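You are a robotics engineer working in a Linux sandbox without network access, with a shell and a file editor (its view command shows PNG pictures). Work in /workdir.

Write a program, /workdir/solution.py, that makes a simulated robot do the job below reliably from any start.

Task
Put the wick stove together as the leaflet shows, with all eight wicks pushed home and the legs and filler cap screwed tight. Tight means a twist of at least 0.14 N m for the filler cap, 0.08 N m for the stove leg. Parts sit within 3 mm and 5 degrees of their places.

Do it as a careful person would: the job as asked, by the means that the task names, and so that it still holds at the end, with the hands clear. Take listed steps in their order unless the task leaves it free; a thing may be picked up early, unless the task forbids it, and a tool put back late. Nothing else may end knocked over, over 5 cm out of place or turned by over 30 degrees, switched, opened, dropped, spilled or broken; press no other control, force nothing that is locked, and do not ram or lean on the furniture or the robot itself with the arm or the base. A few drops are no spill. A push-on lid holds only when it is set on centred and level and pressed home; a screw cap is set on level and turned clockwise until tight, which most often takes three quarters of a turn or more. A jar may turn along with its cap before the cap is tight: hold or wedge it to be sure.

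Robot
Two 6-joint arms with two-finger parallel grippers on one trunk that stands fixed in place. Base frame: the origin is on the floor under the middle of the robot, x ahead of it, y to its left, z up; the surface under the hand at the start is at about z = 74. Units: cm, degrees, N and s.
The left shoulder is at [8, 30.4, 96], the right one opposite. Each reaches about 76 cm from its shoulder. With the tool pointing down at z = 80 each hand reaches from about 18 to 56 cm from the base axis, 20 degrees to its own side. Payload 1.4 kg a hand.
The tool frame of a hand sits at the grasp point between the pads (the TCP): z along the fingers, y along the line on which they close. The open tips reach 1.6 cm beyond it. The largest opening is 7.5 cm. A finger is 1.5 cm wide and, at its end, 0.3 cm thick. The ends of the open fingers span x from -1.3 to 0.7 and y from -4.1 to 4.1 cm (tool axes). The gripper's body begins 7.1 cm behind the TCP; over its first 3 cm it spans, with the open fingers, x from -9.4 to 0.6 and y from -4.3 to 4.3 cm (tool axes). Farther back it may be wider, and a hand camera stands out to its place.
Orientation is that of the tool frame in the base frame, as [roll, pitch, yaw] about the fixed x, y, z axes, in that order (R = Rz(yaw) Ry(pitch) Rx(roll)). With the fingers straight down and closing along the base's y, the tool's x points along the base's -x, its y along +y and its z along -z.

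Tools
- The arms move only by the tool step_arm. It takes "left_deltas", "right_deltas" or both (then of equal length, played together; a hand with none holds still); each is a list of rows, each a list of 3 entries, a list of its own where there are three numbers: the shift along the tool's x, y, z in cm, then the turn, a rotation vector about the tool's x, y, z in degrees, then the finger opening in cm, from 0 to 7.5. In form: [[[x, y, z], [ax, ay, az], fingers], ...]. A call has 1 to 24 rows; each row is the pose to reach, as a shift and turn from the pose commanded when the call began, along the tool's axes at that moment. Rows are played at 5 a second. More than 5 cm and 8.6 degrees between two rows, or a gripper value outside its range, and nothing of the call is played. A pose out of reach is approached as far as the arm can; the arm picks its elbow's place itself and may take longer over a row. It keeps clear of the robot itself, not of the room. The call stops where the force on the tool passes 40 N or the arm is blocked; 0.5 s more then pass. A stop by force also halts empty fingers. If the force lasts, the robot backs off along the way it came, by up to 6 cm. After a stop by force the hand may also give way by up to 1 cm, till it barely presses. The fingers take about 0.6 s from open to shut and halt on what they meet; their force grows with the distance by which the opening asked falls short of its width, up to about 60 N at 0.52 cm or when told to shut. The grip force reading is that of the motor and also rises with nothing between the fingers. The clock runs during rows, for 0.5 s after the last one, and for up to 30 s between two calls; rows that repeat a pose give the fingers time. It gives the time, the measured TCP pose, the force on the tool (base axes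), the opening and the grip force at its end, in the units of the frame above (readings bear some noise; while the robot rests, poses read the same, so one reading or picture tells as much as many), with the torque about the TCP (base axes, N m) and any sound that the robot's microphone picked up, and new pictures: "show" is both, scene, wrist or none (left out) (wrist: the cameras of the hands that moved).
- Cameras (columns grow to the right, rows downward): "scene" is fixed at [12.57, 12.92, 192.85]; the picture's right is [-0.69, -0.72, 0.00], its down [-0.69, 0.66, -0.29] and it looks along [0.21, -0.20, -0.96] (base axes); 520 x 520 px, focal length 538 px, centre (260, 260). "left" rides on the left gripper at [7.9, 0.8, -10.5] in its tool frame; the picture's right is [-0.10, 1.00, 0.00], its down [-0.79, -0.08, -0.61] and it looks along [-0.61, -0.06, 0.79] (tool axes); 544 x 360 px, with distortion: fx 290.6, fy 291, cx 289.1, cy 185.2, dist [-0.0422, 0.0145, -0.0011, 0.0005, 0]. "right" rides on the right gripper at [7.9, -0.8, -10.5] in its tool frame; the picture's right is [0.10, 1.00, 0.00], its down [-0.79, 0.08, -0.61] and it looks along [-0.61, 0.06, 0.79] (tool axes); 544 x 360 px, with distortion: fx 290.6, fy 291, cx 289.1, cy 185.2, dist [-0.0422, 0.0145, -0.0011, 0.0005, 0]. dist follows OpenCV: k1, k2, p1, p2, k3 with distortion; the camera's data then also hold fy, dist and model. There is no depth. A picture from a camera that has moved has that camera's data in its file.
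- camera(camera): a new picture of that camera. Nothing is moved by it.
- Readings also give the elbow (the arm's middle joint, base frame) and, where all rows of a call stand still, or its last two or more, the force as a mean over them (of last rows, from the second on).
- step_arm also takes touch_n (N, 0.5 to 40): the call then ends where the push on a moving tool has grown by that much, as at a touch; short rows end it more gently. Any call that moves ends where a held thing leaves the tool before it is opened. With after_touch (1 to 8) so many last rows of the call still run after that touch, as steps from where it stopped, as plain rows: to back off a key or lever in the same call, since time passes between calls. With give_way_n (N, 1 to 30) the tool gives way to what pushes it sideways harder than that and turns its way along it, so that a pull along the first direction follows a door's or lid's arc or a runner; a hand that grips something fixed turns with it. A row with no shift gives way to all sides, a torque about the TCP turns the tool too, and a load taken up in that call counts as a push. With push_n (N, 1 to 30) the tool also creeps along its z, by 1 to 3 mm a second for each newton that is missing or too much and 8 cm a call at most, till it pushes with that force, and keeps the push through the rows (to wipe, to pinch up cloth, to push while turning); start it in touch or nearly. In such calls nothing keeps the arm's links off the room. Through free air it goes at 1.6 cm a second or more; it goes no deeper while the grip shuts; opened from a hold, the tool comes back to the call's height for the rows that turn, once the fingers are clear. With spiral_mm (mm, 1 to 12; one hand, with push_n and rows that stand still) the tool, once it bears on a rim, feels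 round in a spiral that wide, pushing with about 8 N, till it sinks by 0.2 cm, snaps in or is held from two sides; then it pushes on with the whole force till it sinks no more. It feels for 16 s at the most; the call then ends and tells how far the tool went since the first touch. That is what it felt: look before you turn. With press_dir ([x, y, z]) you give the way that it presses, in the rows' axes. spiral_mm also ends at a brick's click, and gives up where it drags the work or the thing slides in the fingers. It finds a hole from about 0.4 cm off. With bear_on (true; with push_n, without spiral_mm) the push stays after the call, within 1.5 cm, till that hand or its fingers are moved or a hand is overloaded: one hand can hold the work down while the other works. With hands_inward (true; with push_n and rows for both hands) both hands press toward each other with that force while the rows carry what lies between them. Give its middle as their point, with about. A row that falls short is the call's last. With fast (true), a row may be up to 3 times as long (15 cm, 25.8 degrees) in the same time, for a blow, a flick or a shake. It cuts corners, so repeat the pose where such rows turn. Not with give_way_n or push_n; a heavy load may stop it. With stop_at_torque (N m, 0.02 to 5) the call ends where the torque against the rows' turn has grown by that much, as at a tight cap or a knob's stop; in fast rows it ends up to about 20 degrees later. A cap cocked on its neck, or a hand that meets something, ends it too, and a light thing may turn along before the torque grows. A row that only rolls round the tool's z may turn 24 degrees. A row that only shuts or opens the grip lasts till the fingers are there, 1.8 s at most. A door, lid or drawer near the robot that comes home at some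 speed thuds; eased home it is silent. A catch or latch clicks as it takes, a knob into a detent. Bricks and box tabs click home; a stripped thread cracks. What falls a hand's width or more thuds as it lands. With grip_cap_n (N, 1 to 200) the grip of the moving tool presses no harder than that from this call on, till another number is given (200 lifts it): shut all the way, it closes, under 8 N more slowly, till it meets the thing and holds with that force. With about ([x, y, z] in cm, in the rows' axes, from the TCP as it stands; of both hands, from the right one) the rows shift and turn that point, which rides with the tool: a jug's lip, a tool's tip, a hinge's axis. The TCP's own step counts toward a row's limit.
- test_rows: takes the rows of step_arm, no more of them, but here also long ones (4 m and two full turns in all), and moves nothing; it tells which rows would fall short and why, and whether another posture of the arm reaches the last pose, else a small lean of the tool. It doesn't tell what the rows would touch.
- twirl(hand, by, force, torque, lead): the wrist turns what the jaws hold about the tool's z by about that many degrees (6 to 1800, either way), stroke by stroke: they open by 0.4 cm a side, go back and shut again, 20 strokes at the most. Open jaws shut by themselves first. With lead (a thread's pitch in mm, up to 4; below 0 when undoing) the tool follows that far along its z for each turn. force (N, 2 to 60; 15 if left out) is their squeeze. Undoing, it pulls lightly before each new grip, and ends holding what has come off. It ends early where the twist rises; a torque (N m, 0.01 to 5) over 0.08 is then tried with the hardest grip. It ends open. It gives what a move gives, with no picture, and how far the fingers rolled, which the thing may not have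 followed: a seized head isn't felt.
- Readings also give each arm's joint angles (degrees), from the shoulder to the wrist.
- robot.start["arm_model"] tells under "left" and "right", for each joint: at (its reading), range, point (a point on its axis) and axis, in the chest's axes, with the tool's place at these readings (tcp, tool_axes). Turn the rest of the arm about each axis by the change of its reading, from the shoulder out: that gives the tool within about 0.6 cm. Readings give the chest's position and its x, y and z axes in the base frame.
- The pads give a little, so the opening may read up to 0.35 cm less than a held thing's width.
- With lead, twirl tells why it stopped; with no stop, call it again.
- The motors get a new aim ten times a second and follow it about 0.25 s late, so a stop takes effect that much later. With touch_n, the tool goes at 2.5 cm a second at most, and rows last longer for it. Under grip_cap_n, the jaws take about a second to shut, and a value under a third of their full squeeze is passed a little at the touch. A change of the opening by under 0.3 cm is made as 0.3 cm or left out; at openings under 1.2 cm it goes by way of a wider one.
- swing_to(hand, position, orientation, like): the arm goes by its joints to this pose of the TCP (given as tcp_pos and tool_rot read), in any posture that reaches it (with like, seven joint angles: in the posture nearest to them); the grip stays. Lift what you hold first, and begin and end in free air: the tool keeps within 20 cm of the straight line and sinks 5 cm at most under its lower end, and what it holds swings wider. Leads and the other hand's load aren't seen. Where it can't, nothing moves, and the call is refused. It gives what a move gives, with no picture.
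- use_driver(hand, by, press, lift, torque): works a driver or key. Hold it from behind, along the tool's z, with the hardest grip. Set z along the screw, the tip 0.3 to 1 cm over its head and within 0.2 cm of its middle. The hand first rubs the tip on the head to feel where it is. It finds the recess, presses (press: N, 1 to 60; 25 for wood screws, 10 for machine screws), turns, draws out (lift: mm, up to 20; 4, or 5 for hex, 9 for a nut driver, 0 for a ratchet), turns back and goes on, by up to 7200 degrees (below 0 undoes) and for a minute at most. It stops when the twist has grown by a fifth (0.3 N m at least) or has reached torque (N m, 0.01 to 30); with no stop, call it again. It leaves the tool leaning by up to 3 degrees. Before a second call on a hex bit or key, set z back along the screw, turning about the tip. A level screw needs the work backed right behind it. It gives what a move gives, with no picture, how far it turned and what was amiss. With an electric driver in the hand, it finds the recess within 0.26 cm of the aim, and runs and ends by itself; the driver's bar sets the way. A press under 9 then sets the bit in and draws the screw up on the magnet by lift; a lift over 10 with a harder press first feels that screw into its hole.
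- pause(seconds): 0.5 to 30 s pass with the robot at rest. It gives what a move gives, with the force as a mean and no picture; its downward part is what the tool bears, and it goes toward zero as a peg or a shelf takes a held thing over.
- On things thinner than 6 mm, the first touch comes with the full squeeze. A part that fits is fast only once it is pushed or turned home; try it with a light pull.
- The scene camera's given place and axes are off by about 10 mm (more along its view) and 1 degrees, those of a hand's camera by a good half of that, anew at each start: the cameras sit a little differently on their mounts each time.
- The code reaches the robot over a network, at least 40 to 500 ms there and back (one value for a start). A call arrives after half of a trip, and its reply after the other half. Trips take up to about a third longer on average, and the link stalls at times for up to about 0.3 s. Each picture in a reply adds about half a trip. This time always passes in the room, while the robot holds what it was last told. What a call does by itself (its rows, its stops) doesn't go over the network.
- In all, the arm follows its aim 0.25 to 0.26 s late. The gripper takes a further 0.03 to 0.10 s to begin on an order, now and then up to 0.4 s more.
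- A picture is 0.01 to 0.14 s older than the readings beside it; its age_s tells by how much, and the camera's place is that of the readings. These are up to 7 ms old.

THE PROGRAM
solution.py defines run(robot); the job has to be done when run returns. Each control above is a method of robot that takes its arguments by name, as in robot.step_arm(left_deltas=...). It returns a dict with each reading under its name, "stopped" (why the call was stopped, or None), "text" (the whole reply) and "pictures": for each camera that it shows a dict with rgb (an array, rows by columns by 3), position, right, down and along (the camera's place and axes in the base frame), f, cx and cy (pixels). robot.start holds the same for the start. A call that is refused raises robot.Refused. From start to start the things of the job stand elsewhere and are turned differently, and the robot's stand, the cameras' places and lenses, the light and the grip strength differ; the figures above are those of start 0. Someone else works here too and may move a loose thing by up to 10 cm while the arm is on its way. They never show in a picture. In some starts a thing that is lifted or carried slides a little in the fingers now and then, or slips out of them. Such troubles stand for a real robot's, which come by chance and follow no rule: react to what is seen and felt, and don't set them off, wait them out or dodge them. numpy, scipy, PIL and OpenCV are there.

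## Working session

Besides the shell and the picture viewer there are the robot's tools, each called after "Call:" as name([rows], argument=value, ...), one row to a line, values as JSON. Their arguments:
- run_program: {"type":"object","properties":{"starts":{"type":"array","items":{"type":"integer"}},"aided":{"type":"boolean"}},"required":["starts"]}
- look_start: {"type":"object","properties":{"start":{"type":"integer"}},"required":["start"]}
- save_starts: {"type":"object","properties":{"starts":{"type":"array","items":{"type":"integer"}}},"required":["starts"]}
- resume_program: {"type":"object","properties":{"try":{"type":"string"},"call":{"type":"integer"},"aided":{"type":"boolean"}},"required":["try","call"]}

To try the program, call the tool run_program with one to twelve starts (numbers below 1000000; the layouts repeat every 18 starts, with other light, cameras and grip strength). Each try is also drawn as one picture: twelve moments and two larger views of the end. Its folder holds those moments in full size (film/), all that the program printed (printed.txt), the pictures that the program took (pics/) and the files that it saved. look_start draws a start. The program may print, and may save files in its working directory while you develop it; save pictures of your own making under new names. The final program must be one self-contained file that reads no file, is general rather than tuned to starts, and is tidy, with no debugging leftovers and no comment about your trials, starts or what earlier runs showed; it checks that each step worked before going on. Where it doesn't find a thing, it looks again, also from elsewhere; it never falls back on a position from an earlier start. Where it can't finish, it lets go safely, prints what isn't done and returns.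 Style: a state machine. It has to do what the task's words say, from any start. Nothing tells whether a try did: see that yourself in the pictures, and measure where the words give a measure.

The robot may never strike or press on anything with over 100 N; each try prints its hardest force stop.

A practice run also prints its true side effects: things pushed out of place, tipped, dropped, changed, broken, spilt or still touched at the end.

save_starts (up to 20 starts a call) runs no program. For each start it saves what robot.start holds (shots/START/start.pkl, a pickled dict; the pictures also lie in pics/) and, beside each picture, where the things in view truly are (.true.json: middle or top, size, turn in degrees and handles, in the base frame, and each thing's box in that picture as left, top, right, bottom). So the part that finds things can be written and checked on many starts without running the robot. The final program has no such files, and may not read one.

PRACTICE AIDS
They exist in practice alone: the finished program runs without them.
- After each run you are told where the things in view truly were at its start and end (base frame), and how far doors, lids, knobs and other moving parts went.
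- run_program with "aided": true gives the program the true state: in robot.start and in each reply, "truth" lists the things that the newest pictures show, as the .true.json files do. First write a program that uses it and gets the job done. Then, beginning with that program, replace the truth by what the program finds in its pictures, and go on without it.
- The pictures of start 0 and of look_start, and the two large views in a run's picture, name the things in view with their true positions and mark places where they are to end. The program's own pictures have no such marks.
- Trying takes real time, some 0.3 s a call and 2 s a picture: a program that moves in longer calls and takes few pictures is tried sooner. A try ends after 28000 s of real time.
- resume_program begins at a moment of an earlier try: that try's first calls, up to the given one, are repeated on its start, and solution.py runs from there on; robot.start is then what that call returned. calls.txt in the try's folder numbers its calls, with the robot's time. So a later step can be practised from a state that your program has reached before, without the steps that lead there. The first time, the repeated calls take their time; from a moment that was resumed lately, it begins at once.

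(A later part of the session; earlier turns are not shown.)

```bash
cd /workdir && cat src/40_looking.py
```

```text
# ---------------------------------------------------------------------------------------------
# Finding and measuring things
# ---------------------------------------------------------------------------------------------

NEARLY_SHUT = 1.3
FIELD = (0.85, 0.58)  # half the width and height of a picture, in focal lengths
FLAT = 0.01  # the spread of what a level surface settles


def strain(hand, T, snug=False):
    """How awkward a tool pose is for an arm; infinite where it is out of reach."""
    q, leeway = hand.joints_for(T)
    if leeway < (0.3 if snug else 3):
        return np.inf
    return max(0, 15 - leeway, 36 - 8 * leeway) / 4 + max(0, q[0] - 50) / 5 + (q[5] / 60) ** 2 + ((q[4] - 90) / 35) ** 2


def view_pose(hand, point, distance, yaw, pitch, aside=24.0):
    """The tool pose from which the camera sees the point in front of the fingertips."""
    R = tool_rotation(yaw, pitch)
    return pose(point - R @ (hand.mount[:3, 3] + distance * np.array([-sind(aside), 0, cosd(aside)])), R)


def facing(T):
    """The direction, in plan, in which a tool looks."""
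    return heading(T[:3, 2] - T[:3, 0])


def levelled(T):
    return pose((T[0, 3], T[1, 3], TABLE), rot_z(heading(T[:3, 0])))


class Looker(Room):
    """The room, with the means to find out what is in it."""

    def __init__(self, link):
        super().__init__([Hand(link, "left"), Hand(link, "right")])
        self.tank, self.rack, self.leaflet, self.boards = None, None, None, []
        self.blanks = []  # kinds and places of things that were not there on a closer look

    def loose(self, kind):
        return [t for t in self.things if t.kind is kind and not t.fitted]

    def missing(self, kind):
        return COUNTS[kind] - sum(t.kind is kind for t in self.things)

    def nearest_hand(self, point):
        return min(self.hands, key=lambda hand: norm(arm_root(hand.side) - point))

    def level(self, points):
        """The height of the table or the board under each of the points."""
        inside = np.reshape(points, (-1, 3)) * (1, 1, 0) + (0, 0, TABLE + 0.5)
        on_board = np.zeros(len(inside), bool)
        for board in self.boards:
            on_board |= board.kind.solid.distance(apply(inverse(board.T), inside)) < 0
        return np.where(on_board, BOARD, TABLE).reshape(np.shape(points)[:-1])

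    def table_edge(self):
        return min([board.place[0] - 20.5 for board in self.boards], default=0)

    def ground(self, middle, before, behind, aside):
        """A grid of places on the table and the boards."""
        front = max(self.table_edge(), middle[0] - before)
        places = grid((front, middle[1] - aside), (middle[0] + behind, middle[1] + aside))
        places[..., 2] = self.level(places)
        return places

    def cover(self, without=()):
        blocks = [t for t in self.things if t.kind in (RACK, WICK_BOARD, RING_BOARD)]
        return Cover([t for t in self.things if t.shape and t not in [*blocks, *without]], blocks + [BEAM])

    def scenery(self, hand, without=()):
        """What may hide something from a hand's camera."""
        other = self.other(hand)
        things = [t for t in self.things if t.shape and t not in without]
        return things + gripper_bodies(other.tool, other.opening) + [BEAM]

    # Where to look from

    def park(self, hand):
        side = -MIRROR[hand.side]
        goal = pose((22, side * 52, 103), tool_rotation(side * 45, 10))
        if gap(hand.tool, goal)[0] > 3:
            self.travel(hand, goal, 1.0)

    def hidden(self, hand, T, points, without=()):
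        """The share of the points that a hand's camera would not see from the tool pose."""
        eye, ahead = apply(T, hand.mount[:3, 3]), apply(inverse(T @ hand.mount), points)
        bodies = self.scenery(hand, without) + gripper_bodies(T, hand.asked)
        behind = cast_all(bodies, eye, unit(points - eye))[0] < norm(points - eye) - 0.8
        return np.mean(behind | (np.abs(ahead[:, :2]) > ahead[:, 2:] * FIELD).any(1))

    def viewpoints(self, hand, points, without, distance, slant, cost):
        """Free tool poses from which the points are in sight, best first."""
        middle, options = points.mean(0), []
        for far, yaw, pitch in itertools.product((0, 4, 9, 15), range(-90, 91, 18), range(0, 61, 10)):
            T = view_pose(hand, middle, distance + far, bearing(hand.side, middle) + yaw, pitch)
            price = strain(hand, T) + far / 4 + ((pitch + 24 - slant) / 15) ** 2
            if price < np.inf:
                options.append((price + cost(T), len(options), T, False))
        heapq.heapify(options)
        while options and options[0][0] < np.inf:
            price, index, T, checked = heapq.heappop(options)
            if checked:
                yield T
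            elif self.clearance(hand, [T], WIDEST) > 2.0:
                heapq.heappush(options, (price + 15 * self.hidden(hand, T, points, without), index, T, True))

    def vantage(self, hand, thing, T, change):
        """A free tool pose from which a thing is in sight, as like T as may be after some change from 0 to 1."""
        points = apply(thing.T, thing.kind.hull)
        points = points[np.argsort(norm(points - T[:3, 3]))[:12]]
        for share in np.linspace(change, 1, 400):
            x = share * self.chance.uniform(-1, 1, 6) * (12, 12, 12, 25, 25, 70)
            V = pose(T[:3, 3] + x[:3], from_rotvec(x[3:]) @ T[:3, :3])
            if (strain(hand, V) < np.inf and self.hidden(hand, V, points, [thing]) < 0.3
                    and self.clearance(hand, [V], hand.asked, snug=share == 0) > (1 if share else -0.3)):
                return V
        return T

    def go_to_any(self, hand, poses, tries=6):
        for T in itertools.islice(poses, tries):
            path = self.route(hand, T)
            if path is not None:
                return hand.glide(path, within=0.8)
        raise Trouble(f"the {hand.side} hand finds no place to look from")

    def view_from(self, hand, thing, points, turn, slant, distance):
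        """Brings a camera to see some points on a thing, turned so far from straight ahead."""
        yaw, hand.asked = bearing(hand.side, thing.middle) + turn, WIDEST
        self.go_to_any(hand, self.viewpoints(hand, points, [thing], distance, slant,
                                             lambda T: (wrap(facing(T) - yaw) / 15) ** 2))

    def sweep(self, hand, places, count):
        """Takes pictures, each from where most is in sight of the places seen least so far."""
        self.park(self.other(hand))
        hand.grip(NEARLY_SHUT)
        stride = max(1, min(places.shape[:2]) // 14)
        points = np.vstack([places[::stride, ::stride] + z * UP for z in (1, 9)])
        model, cover, views = hand.shot(), self.cover(), []
        model.beside_fingers()
        for target in self.chance.choice(points.reshape(-1, 3), 900):
            distance, turn, pitch = self.chance.uniform((24, -100, -15), (50, 100, 35))
            T = view_pose(hand, target, distance, bearing(hand.side, target) + turn, pitch)
            if len(views) < 200 and strain(hand, T) < 4 and self.clearance(hand, [T], NEARLY_SHUT) > 2.5:
                views.append((T, cover.sight(model.from_pose(T @ hand.mount), points)))
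        chosen, seen, shots = [], 0.0, []
        while views and len(chosen) < count:
            T, sight = max(views, key=lambda view: (view[1] * np.exp(-1.2 * seen)).sum())
            views = [view for view in views if gap(view[0] @ hand.mount, T @ hand.mount)[0] > 8]
            chosen.append(T)
            seen = seen + sight
        while chosen:
            T = chosen.pop(int(np.argmin([np.dot(gap(hand.tool, T), (1, 0.4)) for T in chosen])))
            path = self.route(hand, T)
            if path is not None:
                hand.glide(path, within=0.8)
                shots.append(hand.shot().without_cloth())
        return shots

    # What the pictures show

    def peaks(self, kind, sketch, shots, places):
        """The poses at which the shots show a sketch, best first, each with its score."""
        scores = sketch.evidence(shots, places, self.cover())
        best = scores.max(0)
        for other, place in self.blanks:
            best[(norm((places - place)[..., :2]) < 2) & (other is kind)] *= 0.7
        while best.max() > sketch.least:
            index = np.unravel_index(best.argmax(), best.shape)
            T = shifted(sketch.postures[scores[:, index[0], index[1]].argmax()], places[index])
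            if self.has_room(Thing(kind, T)):
                yield best[index], T
            best[norm((places - places[index])[..., :2]) < 2.4] = 0

    def has_room(self, thing):
        """Whether no other part is known to be where this thing would be."""
        rivals = [t for t in self.things if t.kind in COUNTS or t is self.tank]
        return thing.kind not in COUNTS or self.distance(thing.middle[None] + 0.6 * UP, rivals)[0] > 0.3 and all(
            norm(thing.middle - t.middle) > 1 + t.kind.radius for t in rivals if t.kind is thing.kind)

    def spot(self, kind, shots, places, count=1):
        """Adds up to so many things of a kind that the shots show at the places, and that bear a closer look."""
        found = []
        for sketch in itertools.takewhile(lambda _: len(found) < count, SKETCHES.get(kind, [])):
            peaks = itertools.islice(self.peaks(kind, sketch, shots, places), count + 5)
            merits, measured = {Thing(kind, T): score for score, T in peaks}, []
            while len(found) < count and max(merits.values(), default=0) > sketch.least:
                thing = max(merits, key=merits.get)
                if not self.has_room(thing) or thing in found:
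                    del merits[thing]
                elif thing in measured:
                    self.things.append(thing)
                    found.append(thing)
                else:
                    merits[thing] *= self.measure(thing, shots)
                    measured.append(thing)
        return found

    def laid_flat(self, thing):
        """The pose of a thing if it did not lean."""
        lean = wrap(tilt(thing.T), 90)
        if abs(lean) < 3:
            return thing.T
        T = about(thing.middle, from_rotvec(lean * unit(np.cross(thing.T[:3, 2], UP)))) @ thing.T
        fall = apply(T, thing.kind.hull)[:, 2].min() - self.level(thing.middle)
        return raised(T, -fall * (fall < 1.1))

    def propped(self, thing):
        """The poses in which a thing leans on a board, where lying flat would take it into the board's edge."""
        flat, poses = Thing(thing.kind, self.laid_flat(thing)), []
        hull = apply(flat.T, thing.kind.hull)
        sole = hull[hull[:, 2] < hull[:, 2].min() + 0.4]
        for board in self.boards:
            half, middle = board.kind.solid.boxes[0, 1, :2], apply(inverse(board.T), flat.middle)[:2]
            side = np.argmax(np.abs(middle) - half)
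            out = np.sign(middle[side]) * board.T[:3, side]
            beyond = (sole - board.place) @ out - half[side]
            if beyond.min() < 0.1 and beyond.mean() > -0.5 and beyond.max() > 1:
                toe, lean = sole[beyond.argmax()], np.degrees(np.arctan2(BOARD - TABLE, beyond.max()))
                T = about(toe, from_rotvec(lean * np.cross(UP, out))) @ flat.T
                poses.append(shifted(T, (*(flat.middle - Thing(thing.kind, T).middle)[:2], TABLE - toe[2])))
        return poses

    def settled(self, thing):
        """The pose of a thing after a straight fall."""
        return raised(thing.T, self.level(thing.middle) - apply(thing.T, thing.kind.hull)[:, 2].min())

    def surfaced(self, thing):
        """The pose of a thing, raised as far as it seems to be sunk into what it is on."""
        hull = apply(thing.T, thing.kind.hull)
        return raised(thing.T, max(0.0, self.level(hull).min() - hull[:, 2].min()))

    def pin_down(self, thing, shots, doubt, others, jump):
        """Fits a thing to the shots: flat, propped on a board or, if that agrees much better, leaning anyhow.

        doubt: how far it may be off sideways, upwards and in its turn. Tells how well the edges agree.
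        """
        (slide, rise, turn), upright, flat = doubt, tilt(thing.T) < 45, self.laid_flat(thing)
        spin = FLAT if thing.kind.round and upright else turn
        ends = (0, 180) if thing.kind is LEG and not upright else (0,)
        stances = [(about(thing.middle, rot_z(a)) @ flat, (slide, slide, rise, 0.3, 0.3, spin), 0.0) for a in ends]
        if thing.kind in COUNTS:
            leaning = [thing.T] if gap(thing.T, flat)[1] > 10 else self.propped(thing)
            stances += [(T, (slide, slide, 0.15, 3, 3, spin), -0.05) for T in leaning]
        if thing.kind in COUNTS and (thing.kind is not REST or len(shots) == 1):
            stances += [(thing.T, (slide, slide, 0.5, 10, 10, spin), 0.15)]
        best, pivot = 0.0, pose(thing.middle)
        for (T, spread, handicap), shape in itertools.product(stances, thing.kind.guises):
            if handicap > 0 and best > 0.6:
                break
            body = Body(shape, T)
            outcome = match(shots, [body], spread, 0.7, 3, pivot, jump, others=others)
            if outcome.good(best + handicap):
                best, thing.T = outcome.agreement - handicap, body.T
        return best

    def measure(self, thing, shots):
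        """Fits a thing that was just spotted to the shots that show it best. Tells how well they agree."""
        marks, cover = apply(thing.T, thing.kind.hull)[None], self.cover()
        shots = sorted(shots, key=lambda shot: -cover.sight(shot, marks).mean())
        shots = shots[:3 if thing.kind in COUNTS else 6]
        others = [t for t in self.things if t.shape]
        if thing.kind in (TANK, RING):
            body = Body(SKETCHES[thing.kind][0].shape, thing.T)
            match(shots, [body], [0.7, 0.7, 0.5, 2, 2, FLAT], others=others, jump=8)
            trials = [Body(thing.shape, body.T @ pose(R=rot_z(a))) for a in range(0, 360 // len(thing.kind.turns), 10)]
            marks = [fit(shots[:1], [trial], [0.3, 0.3, 0.3, 1, 1, 6], others, reaches=(6, 4, 2)) for trial in trials]
            thing.T = trials[int(np.argmax([mark.agreement for mark in marks]))].T
        return self.pin_down(thing, shots, (0.6, 0.02, 8), others, 6)

    def search(self, kind, middle, likely=()):
        """Looks for a missing thing: at the likely poses, round the middle, then all over the table."""
        strips = np.array_split(self.ground(self.tank.place - (0, 10, 0), 30, 32, 80), 4, 1)
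        strips.sort(key=lambda strip: abs(strip[..., 1].mean() - middle[1]))
        for places in [self.ground(middle, 14, 14, 14), *strips]:
            shots = self.sweep(self.nearest_hand(places.mean((0, 1))), places, 5)
            peaks = [(0.5, T) for T in likely]
            for sketch in SKETCHES.get(kind, []) + FALLEN.get(kind, []):
                peaks += itertools.islice(self.peaks(kind, sketch, shots, places), 8)
            scores = {Thing(kind, T): score for score, T in peaks}
            merits = {thing: score * self.measure(thing, shots) for thing, score in scores.items()}
            for thing in sorted(merits, key=merits.get, reverse=True)[:3]:
                if merits[thing] > 0.1 and self.bears_out(thing):
                    return
        self.blanks = []
        raise Trouble(f"no {kind.name} is to be found")

    def bears_out(self, thing):
        """Adds a thing if close looks from two of three sides show it at one place."""
        hand, places = self.nearest_hand(thing.middle), []
        self.things.append(thing)
        try:
            self.park(self.other(hand))
            for turn in (-45, 45, 0):
                self.view_from(hand, thing, apply(thing.T, thing.kind.hull), turn, 35, 17 + thing.kind.height / 2)
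                if self.look_at(thing, hand):
                    if any(norm(thing.middle - place) < 1.0 for place in places):
                        return True
                    places.append(thing.middle)
        except Trouble:
            pass
        self.things.remove(thing)
        self.blanks.append((thing.kind, thing.middle))
        return False

    def homes(self, kind):
        """The free ones of the poses at which parts of a kind are stored."""
        base, poses = {WICK: (self.rack, RACK_HOLES), LEG: (self.boards[0], LEG_STANDS)}.get(kind, (None, []))
        return [base.T @ T for T in poses if self.has_room(Thing(kind, base.T @ T))]

    def in_rack(self, thing):
        return thing.kind is WICK and self.distance(apply(thing.T, [2 * UP]), [self.rack])[0] < 0

    def look_at(self, thing, hand):
        """Sets a thing to where a hand's camera sees it. Tells whether it does."""
        shot, doubt, jump = hand.shot(), (0.6, 0.15, 4), 22
        if self.in_rack(thing):
            group = [self.rack, *filter(self.in_rack, self.things)]
            bodies = [Body(t.shape, raised(t.T, BOARD - self.rack.place[2])) for t in group]
            if match([shot], bodies, (0.6, 0.6, 0.35, FLAT, FLAT, 0.6), 0.7, 3, pose(thing.middle), jump,
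                     others=self.scenery(hand, group)).good():
                doubt, jump = (0.15, 0.05, 4), 6
                for member, body in zip(group, bodies):
                    member.T = body.T
        if thing.kind is REST:
            return self.make_out(thing, shot, self.scenery(hand, [thing])) > 0.62
        shot = shot if tilt(thing.T) < 45 else shot.without_cloth()
        return self.pin_down(thing, [shot], doubt, self.scenery(hand, [thing]), jump) > 0.42

    def make_out(self, thing, shot, others):
        """Fits a pan rest to a close shot; it may stand or lie otherwise than thought. Tells how well it agrees."""
        def merit(guess, jump):
            edges = self.pin_down(guess, [shot], (0.6, 0.15, 6), others, jump)
            return (edges + 2 * iron_overlap(shot, Body(REST.guises[1], guess.T), others)) / 3

        best, before = merit(thing, 22) + 0.03, thing.T
        places = grid(thing.middle - 5.9, thing.middle + 5.9)
        places[..., 2] = self.level(places)
        for sketch in SKETCHES[REST] * bool(best < 0.85):
            scores = sketch.evidence([shot], places, self.cover([thing]))
            tops = scores.max((1, 2))
            crests = (tops >= np.maximum(np.roll(tops, 1), np.roll(tops, -1))) * tops
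            for k in np.argsort(-crests)[:min(3, np.count_nonzero(crests))]:
                guess = Thing(REST, shifted(sketch.postures[k], places.reshape(-1, 3)[scores[k].argmax()]))
                score = merit(guess, 8)
                if score > best:
                    best, thing.T = score, min(REST.alike(guess.T), key=lambda T: gap(T, before)[1])
        return best

    # The first survey

    def find_tank(self):
        middle = np.array([46.0, 8.0, TABLE])
        self.things = [Thing(UNSEEN, pose(middle - (7, 0, 0)))]
        for hand, aside in itertools.product(self.hands, (20, 35)):
            for shot in self.sweep(hand, self.ground(middle, 14, 16, aside), 2):
                for tank in self.spot(TANK, [shot], self.ground(middle, 22, 24, aside + 10)):
                    if match([shot], [tank], [1, 1, 1, 3, 3, 3], frame=pose(tank.middle), jump=10).good(0.65, 100):
                        tank.T, tank.fitted = levelled(about(shot.eye, turn_onto(tank.T[:3, 2], UP)) @ tank.T), True
                        self.tank, self.things = tank, [tank, Thing(UNSEEN, pose(tank.place))]
                        return
                    self.things.remove(tank)
        raise Trouble("no tank is to be found")

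    def circle_tank(self, hand):
        """Pictures of the tank from several sides."""
        self.park(self.other(hand))
        points, shots = apply(self.tank.T, TUBES + STUDS), []
        for turn, slant, distance in ((-45, 35, 24), (-30, 60, 24), (0, 35, 28), (30, 60, 24), (45, 35, 24)):
            self.view_from(hand, self.tank, points, -MIRROR[hand.side] * turn, slant, distance)
            shots.append(hand.shot().without_cloth())
        return shots

    def measure_arms(self, shots):
        """Calibrates both arms on the shots that show the tank."""
        sightings = []
        for shot in map(reposed, shots):
            body = Body(TANK.shape, self.tank.T)
            if shot.shows(shot.project(self.tank.middle), 20) and match(
                    [shot], [body], [1, 1, 1, 3, 3, 3], 0.75, 6, raised(body.T, 8), jump=60,
                    reaches=(8, 5, 3.5, 2.5, 2, 2)).good(0.68, 150):
                sightings.append((*shot.taken[:2], inverse(shot.T) @ body.T))
        if any(sum(hand is seer for seer, _, _ in sightings) < 3 for hand in self.hands):
            raise Trouble("the tank is not seen well enough to calibrate the arms")
        self.tank.T = calibrate(self.hands, sightings, self.tank.T)

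    def survey(self):
        """Finds the tank, calibrates the arms, and finds all that stands on the table."""
        self.boards, shots = [], []
        self.find_tank()
        for hand in self.hands:
            shots += self.circle_tank(hand)
            if not hand.find_mount(shots[-5:]):
                raise Trouble(f"the {hand.side} camera does not show its fingers")
            shots += self.sweep(hand, self.ground(self.tank.place - (0, 24 * MIRROR[hand.side], 0), 22, 20, 28), 6)
        self.measure_arms(shots)
        self.take_stock([reposed(shot) for shot in shots])

    def take_stock(self, shots):
        centre, unseen = self.tank.place, self.things.pop()
        for kind, x, y in ((RING_BOARD, 0, 27), (WICK_BOARD, 0, -29), (LEAFLET, 21, 0)):
            found = self.spot(kind, shots, grid(centre + (x - 12, y - 12, 0), centre + (x + 12, y + 12, 0)))
            if not found:
                self.things.append(unseen)
                raise Trouble(f"the {kind.name} is not to be found")
            found[0].T = levelled(found[0].T)
            self.boards += found * (kind is not LEAFLET)
        self.leaflet, self.rack = self.things[-1], Thing(RACK, self.boards[1].T @ RACK_ON_BOARD)
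        self.things += [self.rack] + [Thing(kind, T) for kind in COUNTS for T in self.homes(kind)]
        places = self.ground(centre, 30, 26, 56)
        for attempt in range(3):
            for kind in filter(self.missing, COUNTS):
                self.spot(kind, shots, places, self.missing(kind))
            if attempt == 2 or not any(self.missing(kind) for kind in COUNTS if kind is not REST):
                return
            self.things.append(unseen)
            for hand, half in zip(self.hands, np.array_split(places, 2, 1)[::-1]):
                shots += self.sweep(hand, half, 3)
            self.things.remove(unseen)

    # The stove as a landmark

    def anchored(self, hand, loose=1.0):
        """A picture whose camera pose is set right by the stove, and whether enough of that showed."""
        shot, stove = hand.shot(), [t for t in self.things if t.fitted and t.kind is not WICK]
        marks, turn = [t for t in stove if t.kind is RING] or [t for t in stove if t.kind in (TANK, CAP, LEG)], 0.6
        if len(Edges(shot, marks[:1], self.scenery(hand, marks[:1]))) < 60:
            marks, turn = stove, 0.2
        spread = loose * np.array([0.4, 0.4, 0.4, turn, turn, 1.3 * turn])
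        outcome = match([shot], [Body(t.shape, t.T) for t in marks], spread, 0.66, 3, pose(marks[0].middle + 3 * UP),
                        others=self.scenery(hand, marks), jump=int(10 * loose))
        if outcome.good(0.5, 25):
            shot.T = inverse(outcome.motion) @ shot.T
        return shot, outcome.good(0.5, 25)

    def move_stove(self, T):
        motion = levelled(T) @ inverse(self.tank.T)
        for thing in self.things:
            if thing.fitted:
                thing.T = motion @ thing.T

    def follow_stove(self, hand):
        """Notes how far the stove has been pushed about, as a hand's camera sees it."""
        shot, anchored = self.anchored(hand, 2.0)
        if not anchored:
            return self.find_stove(hand)
        self.move_stove(hand.tool @ hand.mount @ inverse(shot.T) @ self.tank.T)

    def find_stove(self, hand):
        """Looks for the stove when it may have been moved or turned far."""
        stove = [t for t in self.things if t.fitted]
        hand.asked, points = WIDEST, apply(self.tank.T, TUBES + STUDS)
        for distance, slant in ((30, 45), (40, 35)):
            self.go_to_any(hand, self.viewpoints(hand, points, stove, distance, slant, lambda T: 0.0))
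            shot, bodies = hand.shot(), [Body(t.shape, t.T) for t in stove]
            for spread in ([2, 2, 0.2, 0.3, 0.3, 10], [8, 8, 0.2, 0.3, 0.3, 30]):
                outcome = match([shot], bodies, spread, 0.66, 25, pose(self.tank.middle),
                                others=self.scenery(hand, stove), jump=40, reaches=(8, 5, 3.5, 2.5, 2, 2))
                if outcome.good(0.62, 100):
                    return self.move_stove(outcome.motion @ self.tank.T)
                bodies = [Body(t.shape, t.T) for t in stove]
        raise Trouble("the stove is not where it was")
```

```bash
cd /workdir && cat src/50_handling.py
```

```text
# ---------------------------------------------------------------------------------------------
# Picking up, steering and screwing
# ---------------------------------------------------------------------------------------------


STOPOVER = 12.0  # the price of putting a thing down to grip it anew
STROKE = 130  # the longest turn of the hand in screwing
HANDY_TANK = 47.0  # how far ahead the tank may stand for all its seats to be in easy reach
SLIDING = (1.2, 0.25, 1.2, 1.5, 20.0, 1.5)  # how a thing may shift and turn between the pads
HOVER, PROBE = 0.5, 0.7  # how far above a tight spot a thing is lined up, and how deep it is tried
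PECKS = [(0.0, 0)] + [(radius, angle) for radius in (0.22, 0.44) for angle in (0, 180, 60, 240, 120, 300)]


class Plan:
    """Which hand takes a thing how, and the thing's poses (of all that are alike) at both ends."""

    def __init__(self, thing, starts, goals):
        """The cheapest of the ways to hold the thing that both ends have in common."""
        self.thing, self.price, self.direct = thing, np.inf, True
        self.depth, self.turned, self.setbacks = None, 0, 0  # how far the thing has got
        for hand, grip in filter(goals.get, starts):
            (first, start), (last, goal) = starts[hand, grip], goals[hand, grip]
            if first + last + grip.cost < self.price:
                self.hand, self.grip, self.start, self.goal = hand, grip, start, goal
                self.price = first + last + grip.cost


def offset(kind, T, goal):
    """How far a part's foot is from a goal: sideways, upwards, and in degrees."""
    off = inverse(goal) @ T
    angle = tilt(off) if kind.round else min(gap(off, turn)[1] for turn in kind.turns)
    return norm(off[:2, 3]), off[2, 3], angle


def drawn_back(tool, by):
    """A tool pose moved as steeply up as may be at right angles to the fingers' closing."""
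    return shifted(tool, by * unit(UP - tool[:3, 1] * np.clip(tool[2, 1], -0.6, 0.6)))


def closes_level(kind, grip, T, lenience=1.0):
    """Whether the fingers close level enough on a part at a pose; on a thin wall that matters least."""
    slope = 0.8 if grip.width < 0.5 else 0.2 if kind.round and not grip.rough else 0.52
    return abs((T @ inverse(grip.hold))[2, 1]) < lenience * slope


def ready_pose(kind, grip, T):
    """From where the tool comes to a grip: from above or, for a wall, from before the part's mouth."""
    tool, free = T @ grip.T, kind.height - grip.T[2, 3] + 2.9
    if grip.width < 0.5:
        return shifted(tool, free * T[:3, 2])
    return drawn_back(tool, free if tilt(T) < 45 else kind.lying[2, 3] + 2.6)


class Worker(Looker):
    """The room, with the skills that all steps share."""

    def __init__(self, link):
        super().__init__(link)
        self.work_site = None  # points that the watching hand must see, and tool poses that it must leave free
        self.failures = []  # hands, kinds of part and tool poses that have not worked

    # Planning

    def plan(self, things, goal, seat=None):
        """The first move on the cheapest way to bring one of the things to the goal, which may be a seat."""
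        kind = things[0].kind
        holds = list(itertools.product(self.hands, kind.grips))
        goals = self.ways(things[0], goal, holds, seat.entry if seat else 3.0, seat)
        starts = {thing: self.ways(thing, self.surfaced(thing), holds, self.lift_for(thing)) for thing in things}
        best = self.first_move(starts, holds, goals)
        for thing in things:
            if best.price == np.inf:
                rough = self.ways(thing, self.surfaced(thing), itertools.product(self.hands, kind.rough_grips), 3.0)
                handiest = sorted(rough, key=lambda hold: rough[hold][0] + hold[1].cost)[:8]
                more = [(hand, grip) for _, grip in handiest for hand in self.hands]
                best = self.first_move({thing: rough}, holds + more, goals)
        if best.price == np.inf:
            things[0].lost = True
            raise Trouble(f"no hand can bring the {kind.name} to its place")
        return best

    def first_move(self, starts, holds, goals):
        """The best plan from the things' starts, straight to the goal or by way of one or two stopovers."""
        plans = [Plan(thing, start, goals) for thing, start in starts.items()]
        some = plans[0].thing if len(plans) == 1 else copy.copy(plans[0].thing)
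        if any(starts.values()) and min(plan.price for plan in plans) > STOPOVER + 5:
            stops = [(self.ways(some, T, holds, 3.0), price) for T, price in self.stopovers(some)]
            last = [price + Plan(None, stop, goals).price for stop, price in stops]
            for (stop, price), direct in zip(stops, last):
                onward = min([direct] + [price + Plan(None, stop, b).price + end for (b, _), end in zip(stops, last)])
                for thing, start in starts.items():
                    plans.append(Plan(thing, start, stop))
                    plans[-1].price, plans[-1].direct = plans[-1].price + onward, False
        return min(plans, key=lambda plan: plan.price)

    def place_aside(self, plan):
        """The handiest pose in which the held thing can be put down."""
        options = [(extra + price, goal) for T, extra in self.stopovers(plan.thing)
                   for price, goal in self.ways(plan.thing, T, [(plan.hand, plan.grip)], 3.0).values()]
        return min(options, key=lambda option: option[0])[1] if options else None

    def ways(self, thing, T, holds, rise, seat=None):
        """For each hand and grip that can hold the thing at a pose: a price, and the best of all poses alike."""
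        ways, poses = {}, thing.kind.alike(T)
        for hand, grip in holds:
            best = np.inf
            for bound, k in sorted((strain(hand, P @ grip.T, grip.rough), k) for k, P in enumerate(poses)):
                price = self.price(hand, thing, grip, poses[k], rise, seat) if bound < best else np.inf
                if price < best:
                    best, ways[hand, grip] = price, (price, poses[k])
        return ways

    def price(self, hand, thing, grip, T, rise, seat):
        """How awkward and cramped it is to hold the thing so and raise it, and to see and swing it on a seat."""
        if not closes_level(thing.kind, grip, T):
            return np.inf
        tools = [drawn_back(T @ grip.T, height) for height in (0, 0.5, rise / 2, rise)]
        tools += [ready_pose(thing.kind, grip, T)] * bool(tilt(T) > 10)
        price = max(strain(hand, tool, grip.rough) for tool in tools) + self.mistrust(hand, thing.kind, tools[0])
        if price < np.inf:
            tight, room = (self.clearance(hand, some, grip.opening, [thing], other_arm=False, snug=grip.rough)
                           for some in (tools[:1], tools[1:]))
            fits = min(tight, room) > (-0.3 if grip.rough else 0.1)
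            price += max(0, 4 - 4 * room, 10 - 30 * room) if fits else np.inf
        if seat:
            price += grip.cost_at_seat + 6 * max(0, T[2, 3] + 3.5 - apply(tools[0], hand.mount[:3, 3])[2])
        if price < np.inf and seat and seat.torque:
            low, high = self.swing(hand, thing, tools[0], T[:3, 3], grip.opening, 15)
            price += 3 * (STROKE / (high - low) - 1) if high - low >= 30 else np.inf
            price += 10 * self.hidden(hand, tools[0], apply(raised(T, 2), thing.kind.halo), [thing])
        return price

    def mistrust(self, hand, kind, tool):
        """The price of gripping a part much as in tries that have failed."""
        likeness = [1 - np.dot(gap(tool, T), (1 / 12, 1 / 50)) for h, k, T in self.failures if (h, k) == (hand, kind)]
        return 8 * np.clip(likeness, 0, 1).sum()

    def free_spots(self, thing, count, hands, posture=np.eye(4)):
        """Level poses for a thing with nothing else near it, roomy and handy for the hands first.

        The thing has the posture as seen along the first hand's line of reach.
        """
        kind, others, spots = thing.kind, self.standing([thing]), []
        half = max(0.0, kind.height - kind.radius) / 2 * posture[:3, 2] * (1, 1, 0)
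        front = max(board.place[0] for board in self.boards) - 15 + kind.radius
        for margin, aside, stride in ((3.0, 32, 5), (2.0, 42, 4), (1.0, 42, 3), (0.0, 42, 3)):
            places = self.ground(self.tank.place, self.tank.place[0] - front, 8, aside)[::stride, ::stride]
            poses = np.array([pose(place, rot_z(bearing(hands[0].side, place))) for place in places.reshape(-1, 3)])
            for r in np.arange(kind.radius + margin, 0, -1.0):
                for middle in np.linspace(-half, half, 1 + int(1.5 * norm(half))):
                    ring = middle + [polar(r, a, 0.7) for a in range(0, 360, 20)]
                    probes = poses[:, None, :3, 3] + ring @ poses[:, :3, :3].transpose(0, 2, 1)
                    room = self.distance(probes.reshape(-1, 3), others).reshape(probes.shape[:2])
                    poses = poses[((room > 0.6) & (self.level(probes) == poses[:, 2, 3:])).all(1)]
            reach = np.max([np.abs(norm(poses[:, :2, 3] - arm_root(hand.side)[:2]) - 40) for hand in hands], 0)
            for T in poses[np.argsort(reach)]:
                if len(spots) < count and all(gap(T, spot)[0] > 8 for spot in spots):
                    spots.append(T)
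            if len(spots) >= min(count, 2):
                break
        return [spot @ posture for spot in spots]

    def stopovers(self, thing):
        """Poses in which a part may be put down for a new grip, each with its price."""
        kind = thing.kind
        spots = self.free_spots(thing, 5, self.hands) if kind is not WICK else []
        stops = [(pose(T[:3, 3], rot_z(a)), STOPOVER) for T in spots for a in range(0, 1 if kind.round else 180, 30)]
        if kind.rough_grips and any(tilt(other.T) > 45 for other in self.loose(kind)) or kind is WICK:
            for hand, turn in itertools.product(self.hands, range(0, 180 if kind.reversible else 360, 45)):
                spots = self.free_spots(thing, 3 if turn % 180 == 90 else 1, [hand], pose(R=rot_z(turn)) @ kind.lying)
                stops += [(T, 1.2 * STOPOVER) for T in spots]
        return stops

    def swing(self, hand, thing, tool, axis, opening, step):
        """The angles between which the tool can swing round an upright axis, at most a stroke apart."""
        def free(angle):
            T = about(axis, rot_z(angle)) @ tool
            return (strain(hand, T) < np.inf
                    and self.clearance(hand, [T], opening, [thing], other_arm=False) > 0.15)

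        ends, ways = {-step: 0, step: 0}, [-step, step]
        while ways and ends[step] - ends[-step] + step <= STROKE:
            way = ways.pop(0)
            if free(ends[way] + way):
                ends[way] += way
                ways.append(way)
        return ends[-step], ends[step]

    def on_stove(self, thing):
        return norm((thing.place - self.tank.place)[:2]) < 10

    def lift_for(self, thing):
        """How far a thing must come up to be free of what it stands in."""
        if self.on_stove(thing):
            return max(3.0, 1.0 + max(t.place[2] + t.kind.height for t in self.things if t.fitted) - thing.place[2])
        return 4.5 if thing.kind in (WICK, LEG) else 3.0

    # Picking up and letting go

    def make_way(self, hand, tools):
        """Parks the other hand unless it is well clear of this one at the tool poses."""
        other = self.other(hand)
        balls = np.stack([arm_balls(hand.side, T, WIDEST) for T in tools])
        if arms_apart(balls, arm_balls(other.side, other.tool, other.opening)) < 4:
            self.park(other)

    def move(self, hand, goal, within=0.3):
        """Travels to the goal, and has the other hand make way if need be."""
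        self.make_way(hand, [goal])
        path = self.route(hand, goal)
        if path is None:
            self.park(self.other(hand))
        self.travel(hand, goal, within, path)

    def locate(self, plan):
        """Looks at the thing from just above, or else from near there, till its pose is sure."""
        thing, hand, grip = plan.thing, plan.hand, plan.grip
        thing.T, hand.asked, misses = plan.start, grip.opening, 0
        self.make_way(hand, [thing.T @ grip.T])
        for look in itertools.count():
            self.move(hand, self.vantage(hand, thing, ready_pose(thing.kind, grip, thing.T), 0.4 * misses))
            before = thing.T
            if not self.look_at(thing, hand):
                thing.T, misses = before, misses + 1
            elif not self.can_grip(plan):
                raise Trouble(f"the {thing.kind.name} cannot be gripped that way")
            elif look >= 3 or np.dot(gap(before @ grip.T, thing.T @ grip.T), (1, 0.15)) < 0.7:
                return
            if misses == 2:
                thing.lost = True
                self.blanks.append((thing.kind, thing.middle))
                raise Trouble(f"the {thing.kind.name} is not where it was")

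    def can_grip(self, plan):
        hand, tool = plan.hand, self.surfaced(plan.thing) @ plan.grip.T
        return (hand.joints_for(tool)[1] > -2 and closes_level(plan.thing.kind, plan.grip, plan.thing.T, 1.3)
                and self.clearance(hand, [tool], plan.grip.opening, [plan.thing], snug=True) > -0.5)

    def grasp(self, plan):
        thing, hand, grip = plan.thing, plan.hand, plan.grip
        above, tool = ready_pose(thing.kind, grip, thing.T), thing.T @ grip.T
        if gap(hand.tool, above)[0] > 1.5:
            hand.asked += 1.2 * (self.clearance(hand, [tool], grip.opening + 1.2, [thing]) > 0.2)
            self.move(hand, above)
        hand.glide([between(above, tool, 0.15), tool], 1.0, 0.15)
        width = hand.grip(0)
        if not max(0.05, grip.width - 0.45) < width < grip.width + grip.slack + 0.45:
            thing.lost = True
            raise Trouble(f"the fingers missed the {thing.kind.name}")
        thing.T = tool @ grip.hold
        hand.load, hand.hold, hand.held_width = thing, inverse(hand.tool) @ thing.T, width
        hand.hold[1, 3], hand.sure_hold = grip.hold[1, 3], hand.hold

    def let_go(self, hand, opening, rise):
        here, hand.load = hand.tool, None
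        hand.relax()
        hand.grip(opening)
        hand.follow([raised(here, rise)], 1.5)

    def put_down(self, plan):
        """Sets the held thing down on a level surface."""
        hand, thing, tool = plan.hand, plan.thing, plan.goal @ plan.grip.T
        self.move(hand, drawn_back(tool, 4.5 if thing.kind is WICK else 2.5))
        match([hand.shot()], [thing], [0.4, 0.05, 0.4, 1, 5, 5], 0.75, 6, hand.tool, 14,
              others=self.scenery(hand, [thing]))
        hand.hold = inverse(hand.tool) @ thing.T
        down = (tool @ hand.hold)[:3, :3] @ plan.goal[2, :3]
        goal = pose(plan.goal[:3, 3], turn_onto(unit(down), UP) @ (tool @ hand.hold)[:3, :3])
        hand.glide([raised(goal @ inverse(hand.hold), 1.8)], 1.0, 0.25)
        self.lower(hand, goal @ inverse(hand.hold), 0.5)
        self.let_go(hand, plan.grip.opening, 3.5)
        thing.T = goal

    def way_in(self):
        """How far the tank should come nearer, without passing the table's edge."""
        return self.tank.place[0] - max(HANDY_TANK, self.table_edge() + 11)

    def draw_tank_near(self):
        """Pulls a far tank in by its neck, as far as the way is free."""
        tank, rim = self.tank, np.array([polar(10, a, 0.8) for a in range(90, 271, 10)])

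        def run(angle):
            steps = np.arange(0.0, self.way_in(), 0.5)
            gaps = [self.distance(tank.place + rim + polar(d, angle), self.standing([tank])).min() for d in steps]
            return 0.5 * len(list(itertools.takewhile(lambda room: room > min(0.7, gaps[0] - 0.1), gaps)))

        angle = max((180, 172, 188, 164, 196), key=run)
        if run(angle) < 3:
            return
        neck, way = Thing(TANK_NECK, tank.T @ pose(NECK - UP)), polar(run(angle), angle)
        holds = list(itertools.product(self.hands, TANK_NECK.grips))
        self.things.remove(tank)
        plan = Plan(neck, *(self.ways(neck, T, holds, 3.0) for T in (neck.T, shifted(neck.T, way))))
        self.things.append(tank)
        if plan.price < np.inf:
            hand, tool = plan.hand, plan.start @ plan.grip.T
            hand.asked = plan.grip.opening
            self.move(hand, raised(tool, 3.0))
            self.follow_stove(hand)
            tool = shifted(tool, apply(tank.T, NECK - UP) - neck.place)
            hand.glide([raised(tool, 2.0), tool], 1.0, 0.15)
            hand.grip(0)
            before = hand.tool
            hand.follow([shifted(tool, way)], 0.8, rest=2)
            tank.T = shifted(tank.T, (hand.tool - before)[:3, 3] * (1, 1, 0))
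            self.let_go(hand, plan.grip.opening, 5.0)
            self.find_stove(hand)

    # Steering by eye

    def watch(self, hand, anew=False):
        """Sets the other hand to see the work from the side, across the line of sight from this hand."""
        watcher, (points, tools) = self.other(hand), self.work_site
        middle, distance = points.mean(0), 20 + 0.7 * np.ptp(points, axis=0).max()
        balls = np.stack([arm_balls(hand.side, T, hand.opening + 2) for T in tools])
        eye = apply(tools[0], hand.mount[:3, 3])

        def cost(T):
            room = arms_apart(balls, arm_balls(watcher.side, T, WIDEST))
            camera = apply(T, watcher.mount[:3, 3])
            crossing = abs(sind(heading(middle - camera) - heading(middle - eye)))
            clutter = np.mean(self.leaflet.cast(camera, unit(points - camera))[1] == PAPER)
            stale = anew and gap(T, watcher.tool)[0] < 8
            return 6 * (1 - crossing) + max(0, 7 - room) + 4 * clutter + 3 * stale if room > 4 else np.inf

        watcher.asked = WIDEST
        views = self.viewpoints(watcher, points, [hand.load], distance, 50, cost)
        best = list(itertools.islice(views, 1))
        if anew or not best or np.dot(gap(best[0], watcher.tool), (1, 0.15)) > 9 or cost(watcher.tool) > cost(best[0]) + 1:
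            self.go_to_any(watcher, itertools.chain(best, views))

    def two_views(self, hand):
        """Shots of the work from the hand and from the watching hand, set right by the stove."""
        own = self.anchored(hand)[0]
        for loose in (1.0, 1.5, 2.0):
            side, anchored = self.anchored(self.other(hand), loose)
            if anchored:
                return [own, side]
            self.watch(hand, anew=True)
        raise Trouble("the stove is not where it was")

    def sight(self, thing, hand):
        """Where the cameras see a thing in or under a hand, in relation to the stove; None if they do not."""
        shots = self.two_views(hand)
        tool = shots[0].T @ inverse(hand.mount)
        others = [t for t in self.things if t.shape and t is not thing] + gripper_bodies(tool, hand.opening)
        lean, pivot = (1.5, pose(tool[:3, 3])) if hand.load else (0.5, pose(thing.middle))
        usual = np.array([0.25, 0.25, 0.25, lean, lean, FLAT if thing.kind.round else 1.5])
        last, sure = (tool @ hand.hold, tool @ hand.sure_hold) if hand.load else (thing.T, thing.T)
        ahead = unit(tool[:3, 3] - shots[0].eye)
        guesses = [(0.85, shifted(sure, d * ahead), usual, pivot, 1) for d in (0, -0.55, 0.55, -1.1, 1.1)]
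        guesses += [(0.72, last, usual, pivot, 3), (0.6, last, 3.5 * usual, pivot, 3)]
        guesses += [(0.6, last, SLIDING, tool, 12)] * bool(hand.load)
        best, seen, slid = 0.0, None, False
        for k, (enough, T, spread, frame, tries) in enumerate(guesses):
            if best > enough:
                break
            body, near = Body(thing.shape, T), spread is usual
            jumps = (14 if thing.kind is LEG else 8, 0) if near else (28, 10)
            outcome = match(shots, [body], spread, 0.7, tries, frame, jumps, others=others)
            if outcome.good(max(0.45, best + (0.04 if near else 0.1)), 5 if hand.load and near else 12):
                best, seen, slid = outcome.agreement, body.T, k > 0
        if seen is not None and hand.load:
            hand.hold = inverse(tool) @ seen
            hand.sure_hold = hand.hold if slid else hand.sure_hold
            thing.T = hand.tool @ hand.hold
        return seen

    def pose_to_bring(self, hand, goal):
        """Looks at the held thing. Gives the tool pose that brings it to the goal, and the way left."""
        thing = hand.load
        seen = self.sight(thing, hand)
        hand.check_load()
        if seen is None:
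            raise Trouble(f"the {thing.kind.name} is not seen in the fingers")
        if thing.kind.round:
            goal = pose(goal[:3, 3], turn_onto(seen[:3, 2], goal[:3, 2]) @ seen[:3, :3])
        return goal @ inverse(seen) @ hand.tool, offset(thing.kind, seen, goal)

    def steer(self, hand, goal, within):
        """Brings the held thing to the goal by eye. Gives the tool's pose for that."""
        for _ in range(4):
            tool, (aside, height, angle) = self.pose_to_bring(hand, goal)
            if aside < within and abs(height) < 0.6 and angle < 1.5:
                break
            hand.glide([raised(tool, max(0, min(height, 0.8))), tool], 1.0, 0.15)
        hand.settle(tool, 0.15)
        return tool

    def thread(self, hand, mouth, depth):
        """Brings the held thing past a tight spot, which it meets at the pose mouth, a depth above its seat.

        A thing that catches there is lifted and tried a little aside. Gives the tool's pose at the mouth.
        """
        unsure = heading(mouth[:3, 3] - apply(self.other(hand).tool, self.other(hand).mount[:3, 3]))
        allowed = 0.27 + max(0.0, PROBE - depth)
        for radius, angle in PECKS:
            aim = shifted(mouth, polar(radius, unsure + angle))
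            deep = raised(self.steer(hand, raised(aim, HOVER), 0.2), -HOVER - PROBE)
            self.feel_in(hand, deep, allowed)
            for harder in (False, True):
                if harder:
                    hand.settle(hand.braced(raised(deep, -0.4)), 0.15, 0.3)
                short = hand.tool[2, 3] - deep[2, 3]
                upright, (aside, height, lean) = self.pose_to_bring(hand, raised(mouth, -PROBE))
                if short < allowed and aside < 0.6 and height + hand.load.kind.radius * sind(lean) < allowed + 0.15:
                    return raised(upright, PROBE)
                if height > PROBE - 0.05 or aside > 0.6:
                    break
            hand.follow([raised(deep, PROBE + HOVER + 0.2)], 1.0)
        raise Trouble(f"the {hand.load.kind.name} does not go in")

    @staticmethod
    def feel_in(hand, deep, allowed):
        """Lowers the tool to a pose. A short thing that stays too high is rubbed round in widening circles."""
        hand.settle(deep, 0.15, 0.3)
        pressed = hand.braced(deep)
        for radius in (0.3, 0.45, 0.6):
            if hand.load.kind.height < 8 and hand.tool[2, 3] > deep[2, 3] + allowed + 0.05:
                hand.rub(pressed, radius)

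    @staticmethod
    def lower(hand, end, beyond):
        """Lets the held thing down to the tool pose, and tells what is left of the way."""
        hand.follow([raised(end, -beyond)], step=0.5, rest=1, touch_n=16)
        hand.check_load()
        return hand.tool[2, 3] - end[2, 3]

    @staticmethod
    def push_home(hand, depth):
        """Works the held thing down a tube, with a wiggle against binding. Tells what is left of the depth."""
        end, left = raised(hand.tool, -depth), [np.inf, np.inf, depth]
        while True:
            stopped = hand.settle(hand.braced(raised(end, max(left[-1] - 1.5, -0.7))), 0.3)
            left.append(hand.tool[2, 3] - end[2, 3])
            home = left[-1] < 0.1 and left[-2] < 0.8 or left[-2] < 0.4
            if stopped or home or hand.force[2] > 28 or left[-4] - left[-1] < 0.15:
                return left[-1]

    # Screwing

    def screw(self, hand, thing, grip, torque):
        """Turns the held thing clockwise, stroke by stroke, till fresh grips turn it no further.

        A stroke that ends at the torque is followed by a firmer one, in which the fingers may slide.
        """
        start, axis = raised(thing.T @ grip.T, -0.15), thing.place
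        low, high = self.swing(hand, thing, start, axis, grip.opening, 5)
        hand.load, stops, firm = None, 0, False

        def arc(a, b, tool=start):
            return [about(axis, rot_z(x)) @ tool for x in np.linspace(a, b, 16)[1:]]

        hand.follow(arc(0, low, raised(hand.tool, -0.3)), stop_at_torque=2 * torque)
        angle = heading((hand.tool @ inverse(start))[:3, 0])
        total = -angle
        for _ in range(2000 // max(30, int(high - low)) + 4):
            hand.grip(grip.opening)
            back = min(high, max(angle, low + 45)) if stops else high
            hand.follow(arc(angle, back), turn=24, fast=True)
            hand.grip(0)
            quick = total + back - low < 900 and not stops
            stopped = hand.follow(arc(back, low), turn=18 if quick else 4 if stops else 8, fast=quick,
                                  stop_at_torque=torque * (2 if firm else 1))
            if abs(hand.opening - grip.width) > 0.45 or stopped and "torque" not in stopped:
                raise Trouble(f"the fingers lost the {thing.kind.name}")
            angle = heading((hand.tool @ inverse(start))[:3, 0])
            total, stops, firm = total + back - angle, stops + 1 if stopped else stops * firm, bool(stopped)
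            if stopped and stops >= 3 and back - angle < 30:
                return total
        hand.load, hand.hold = thing, grip.hold
        raise Trouble(f"the {thing.kind.name} does not come tight")
```

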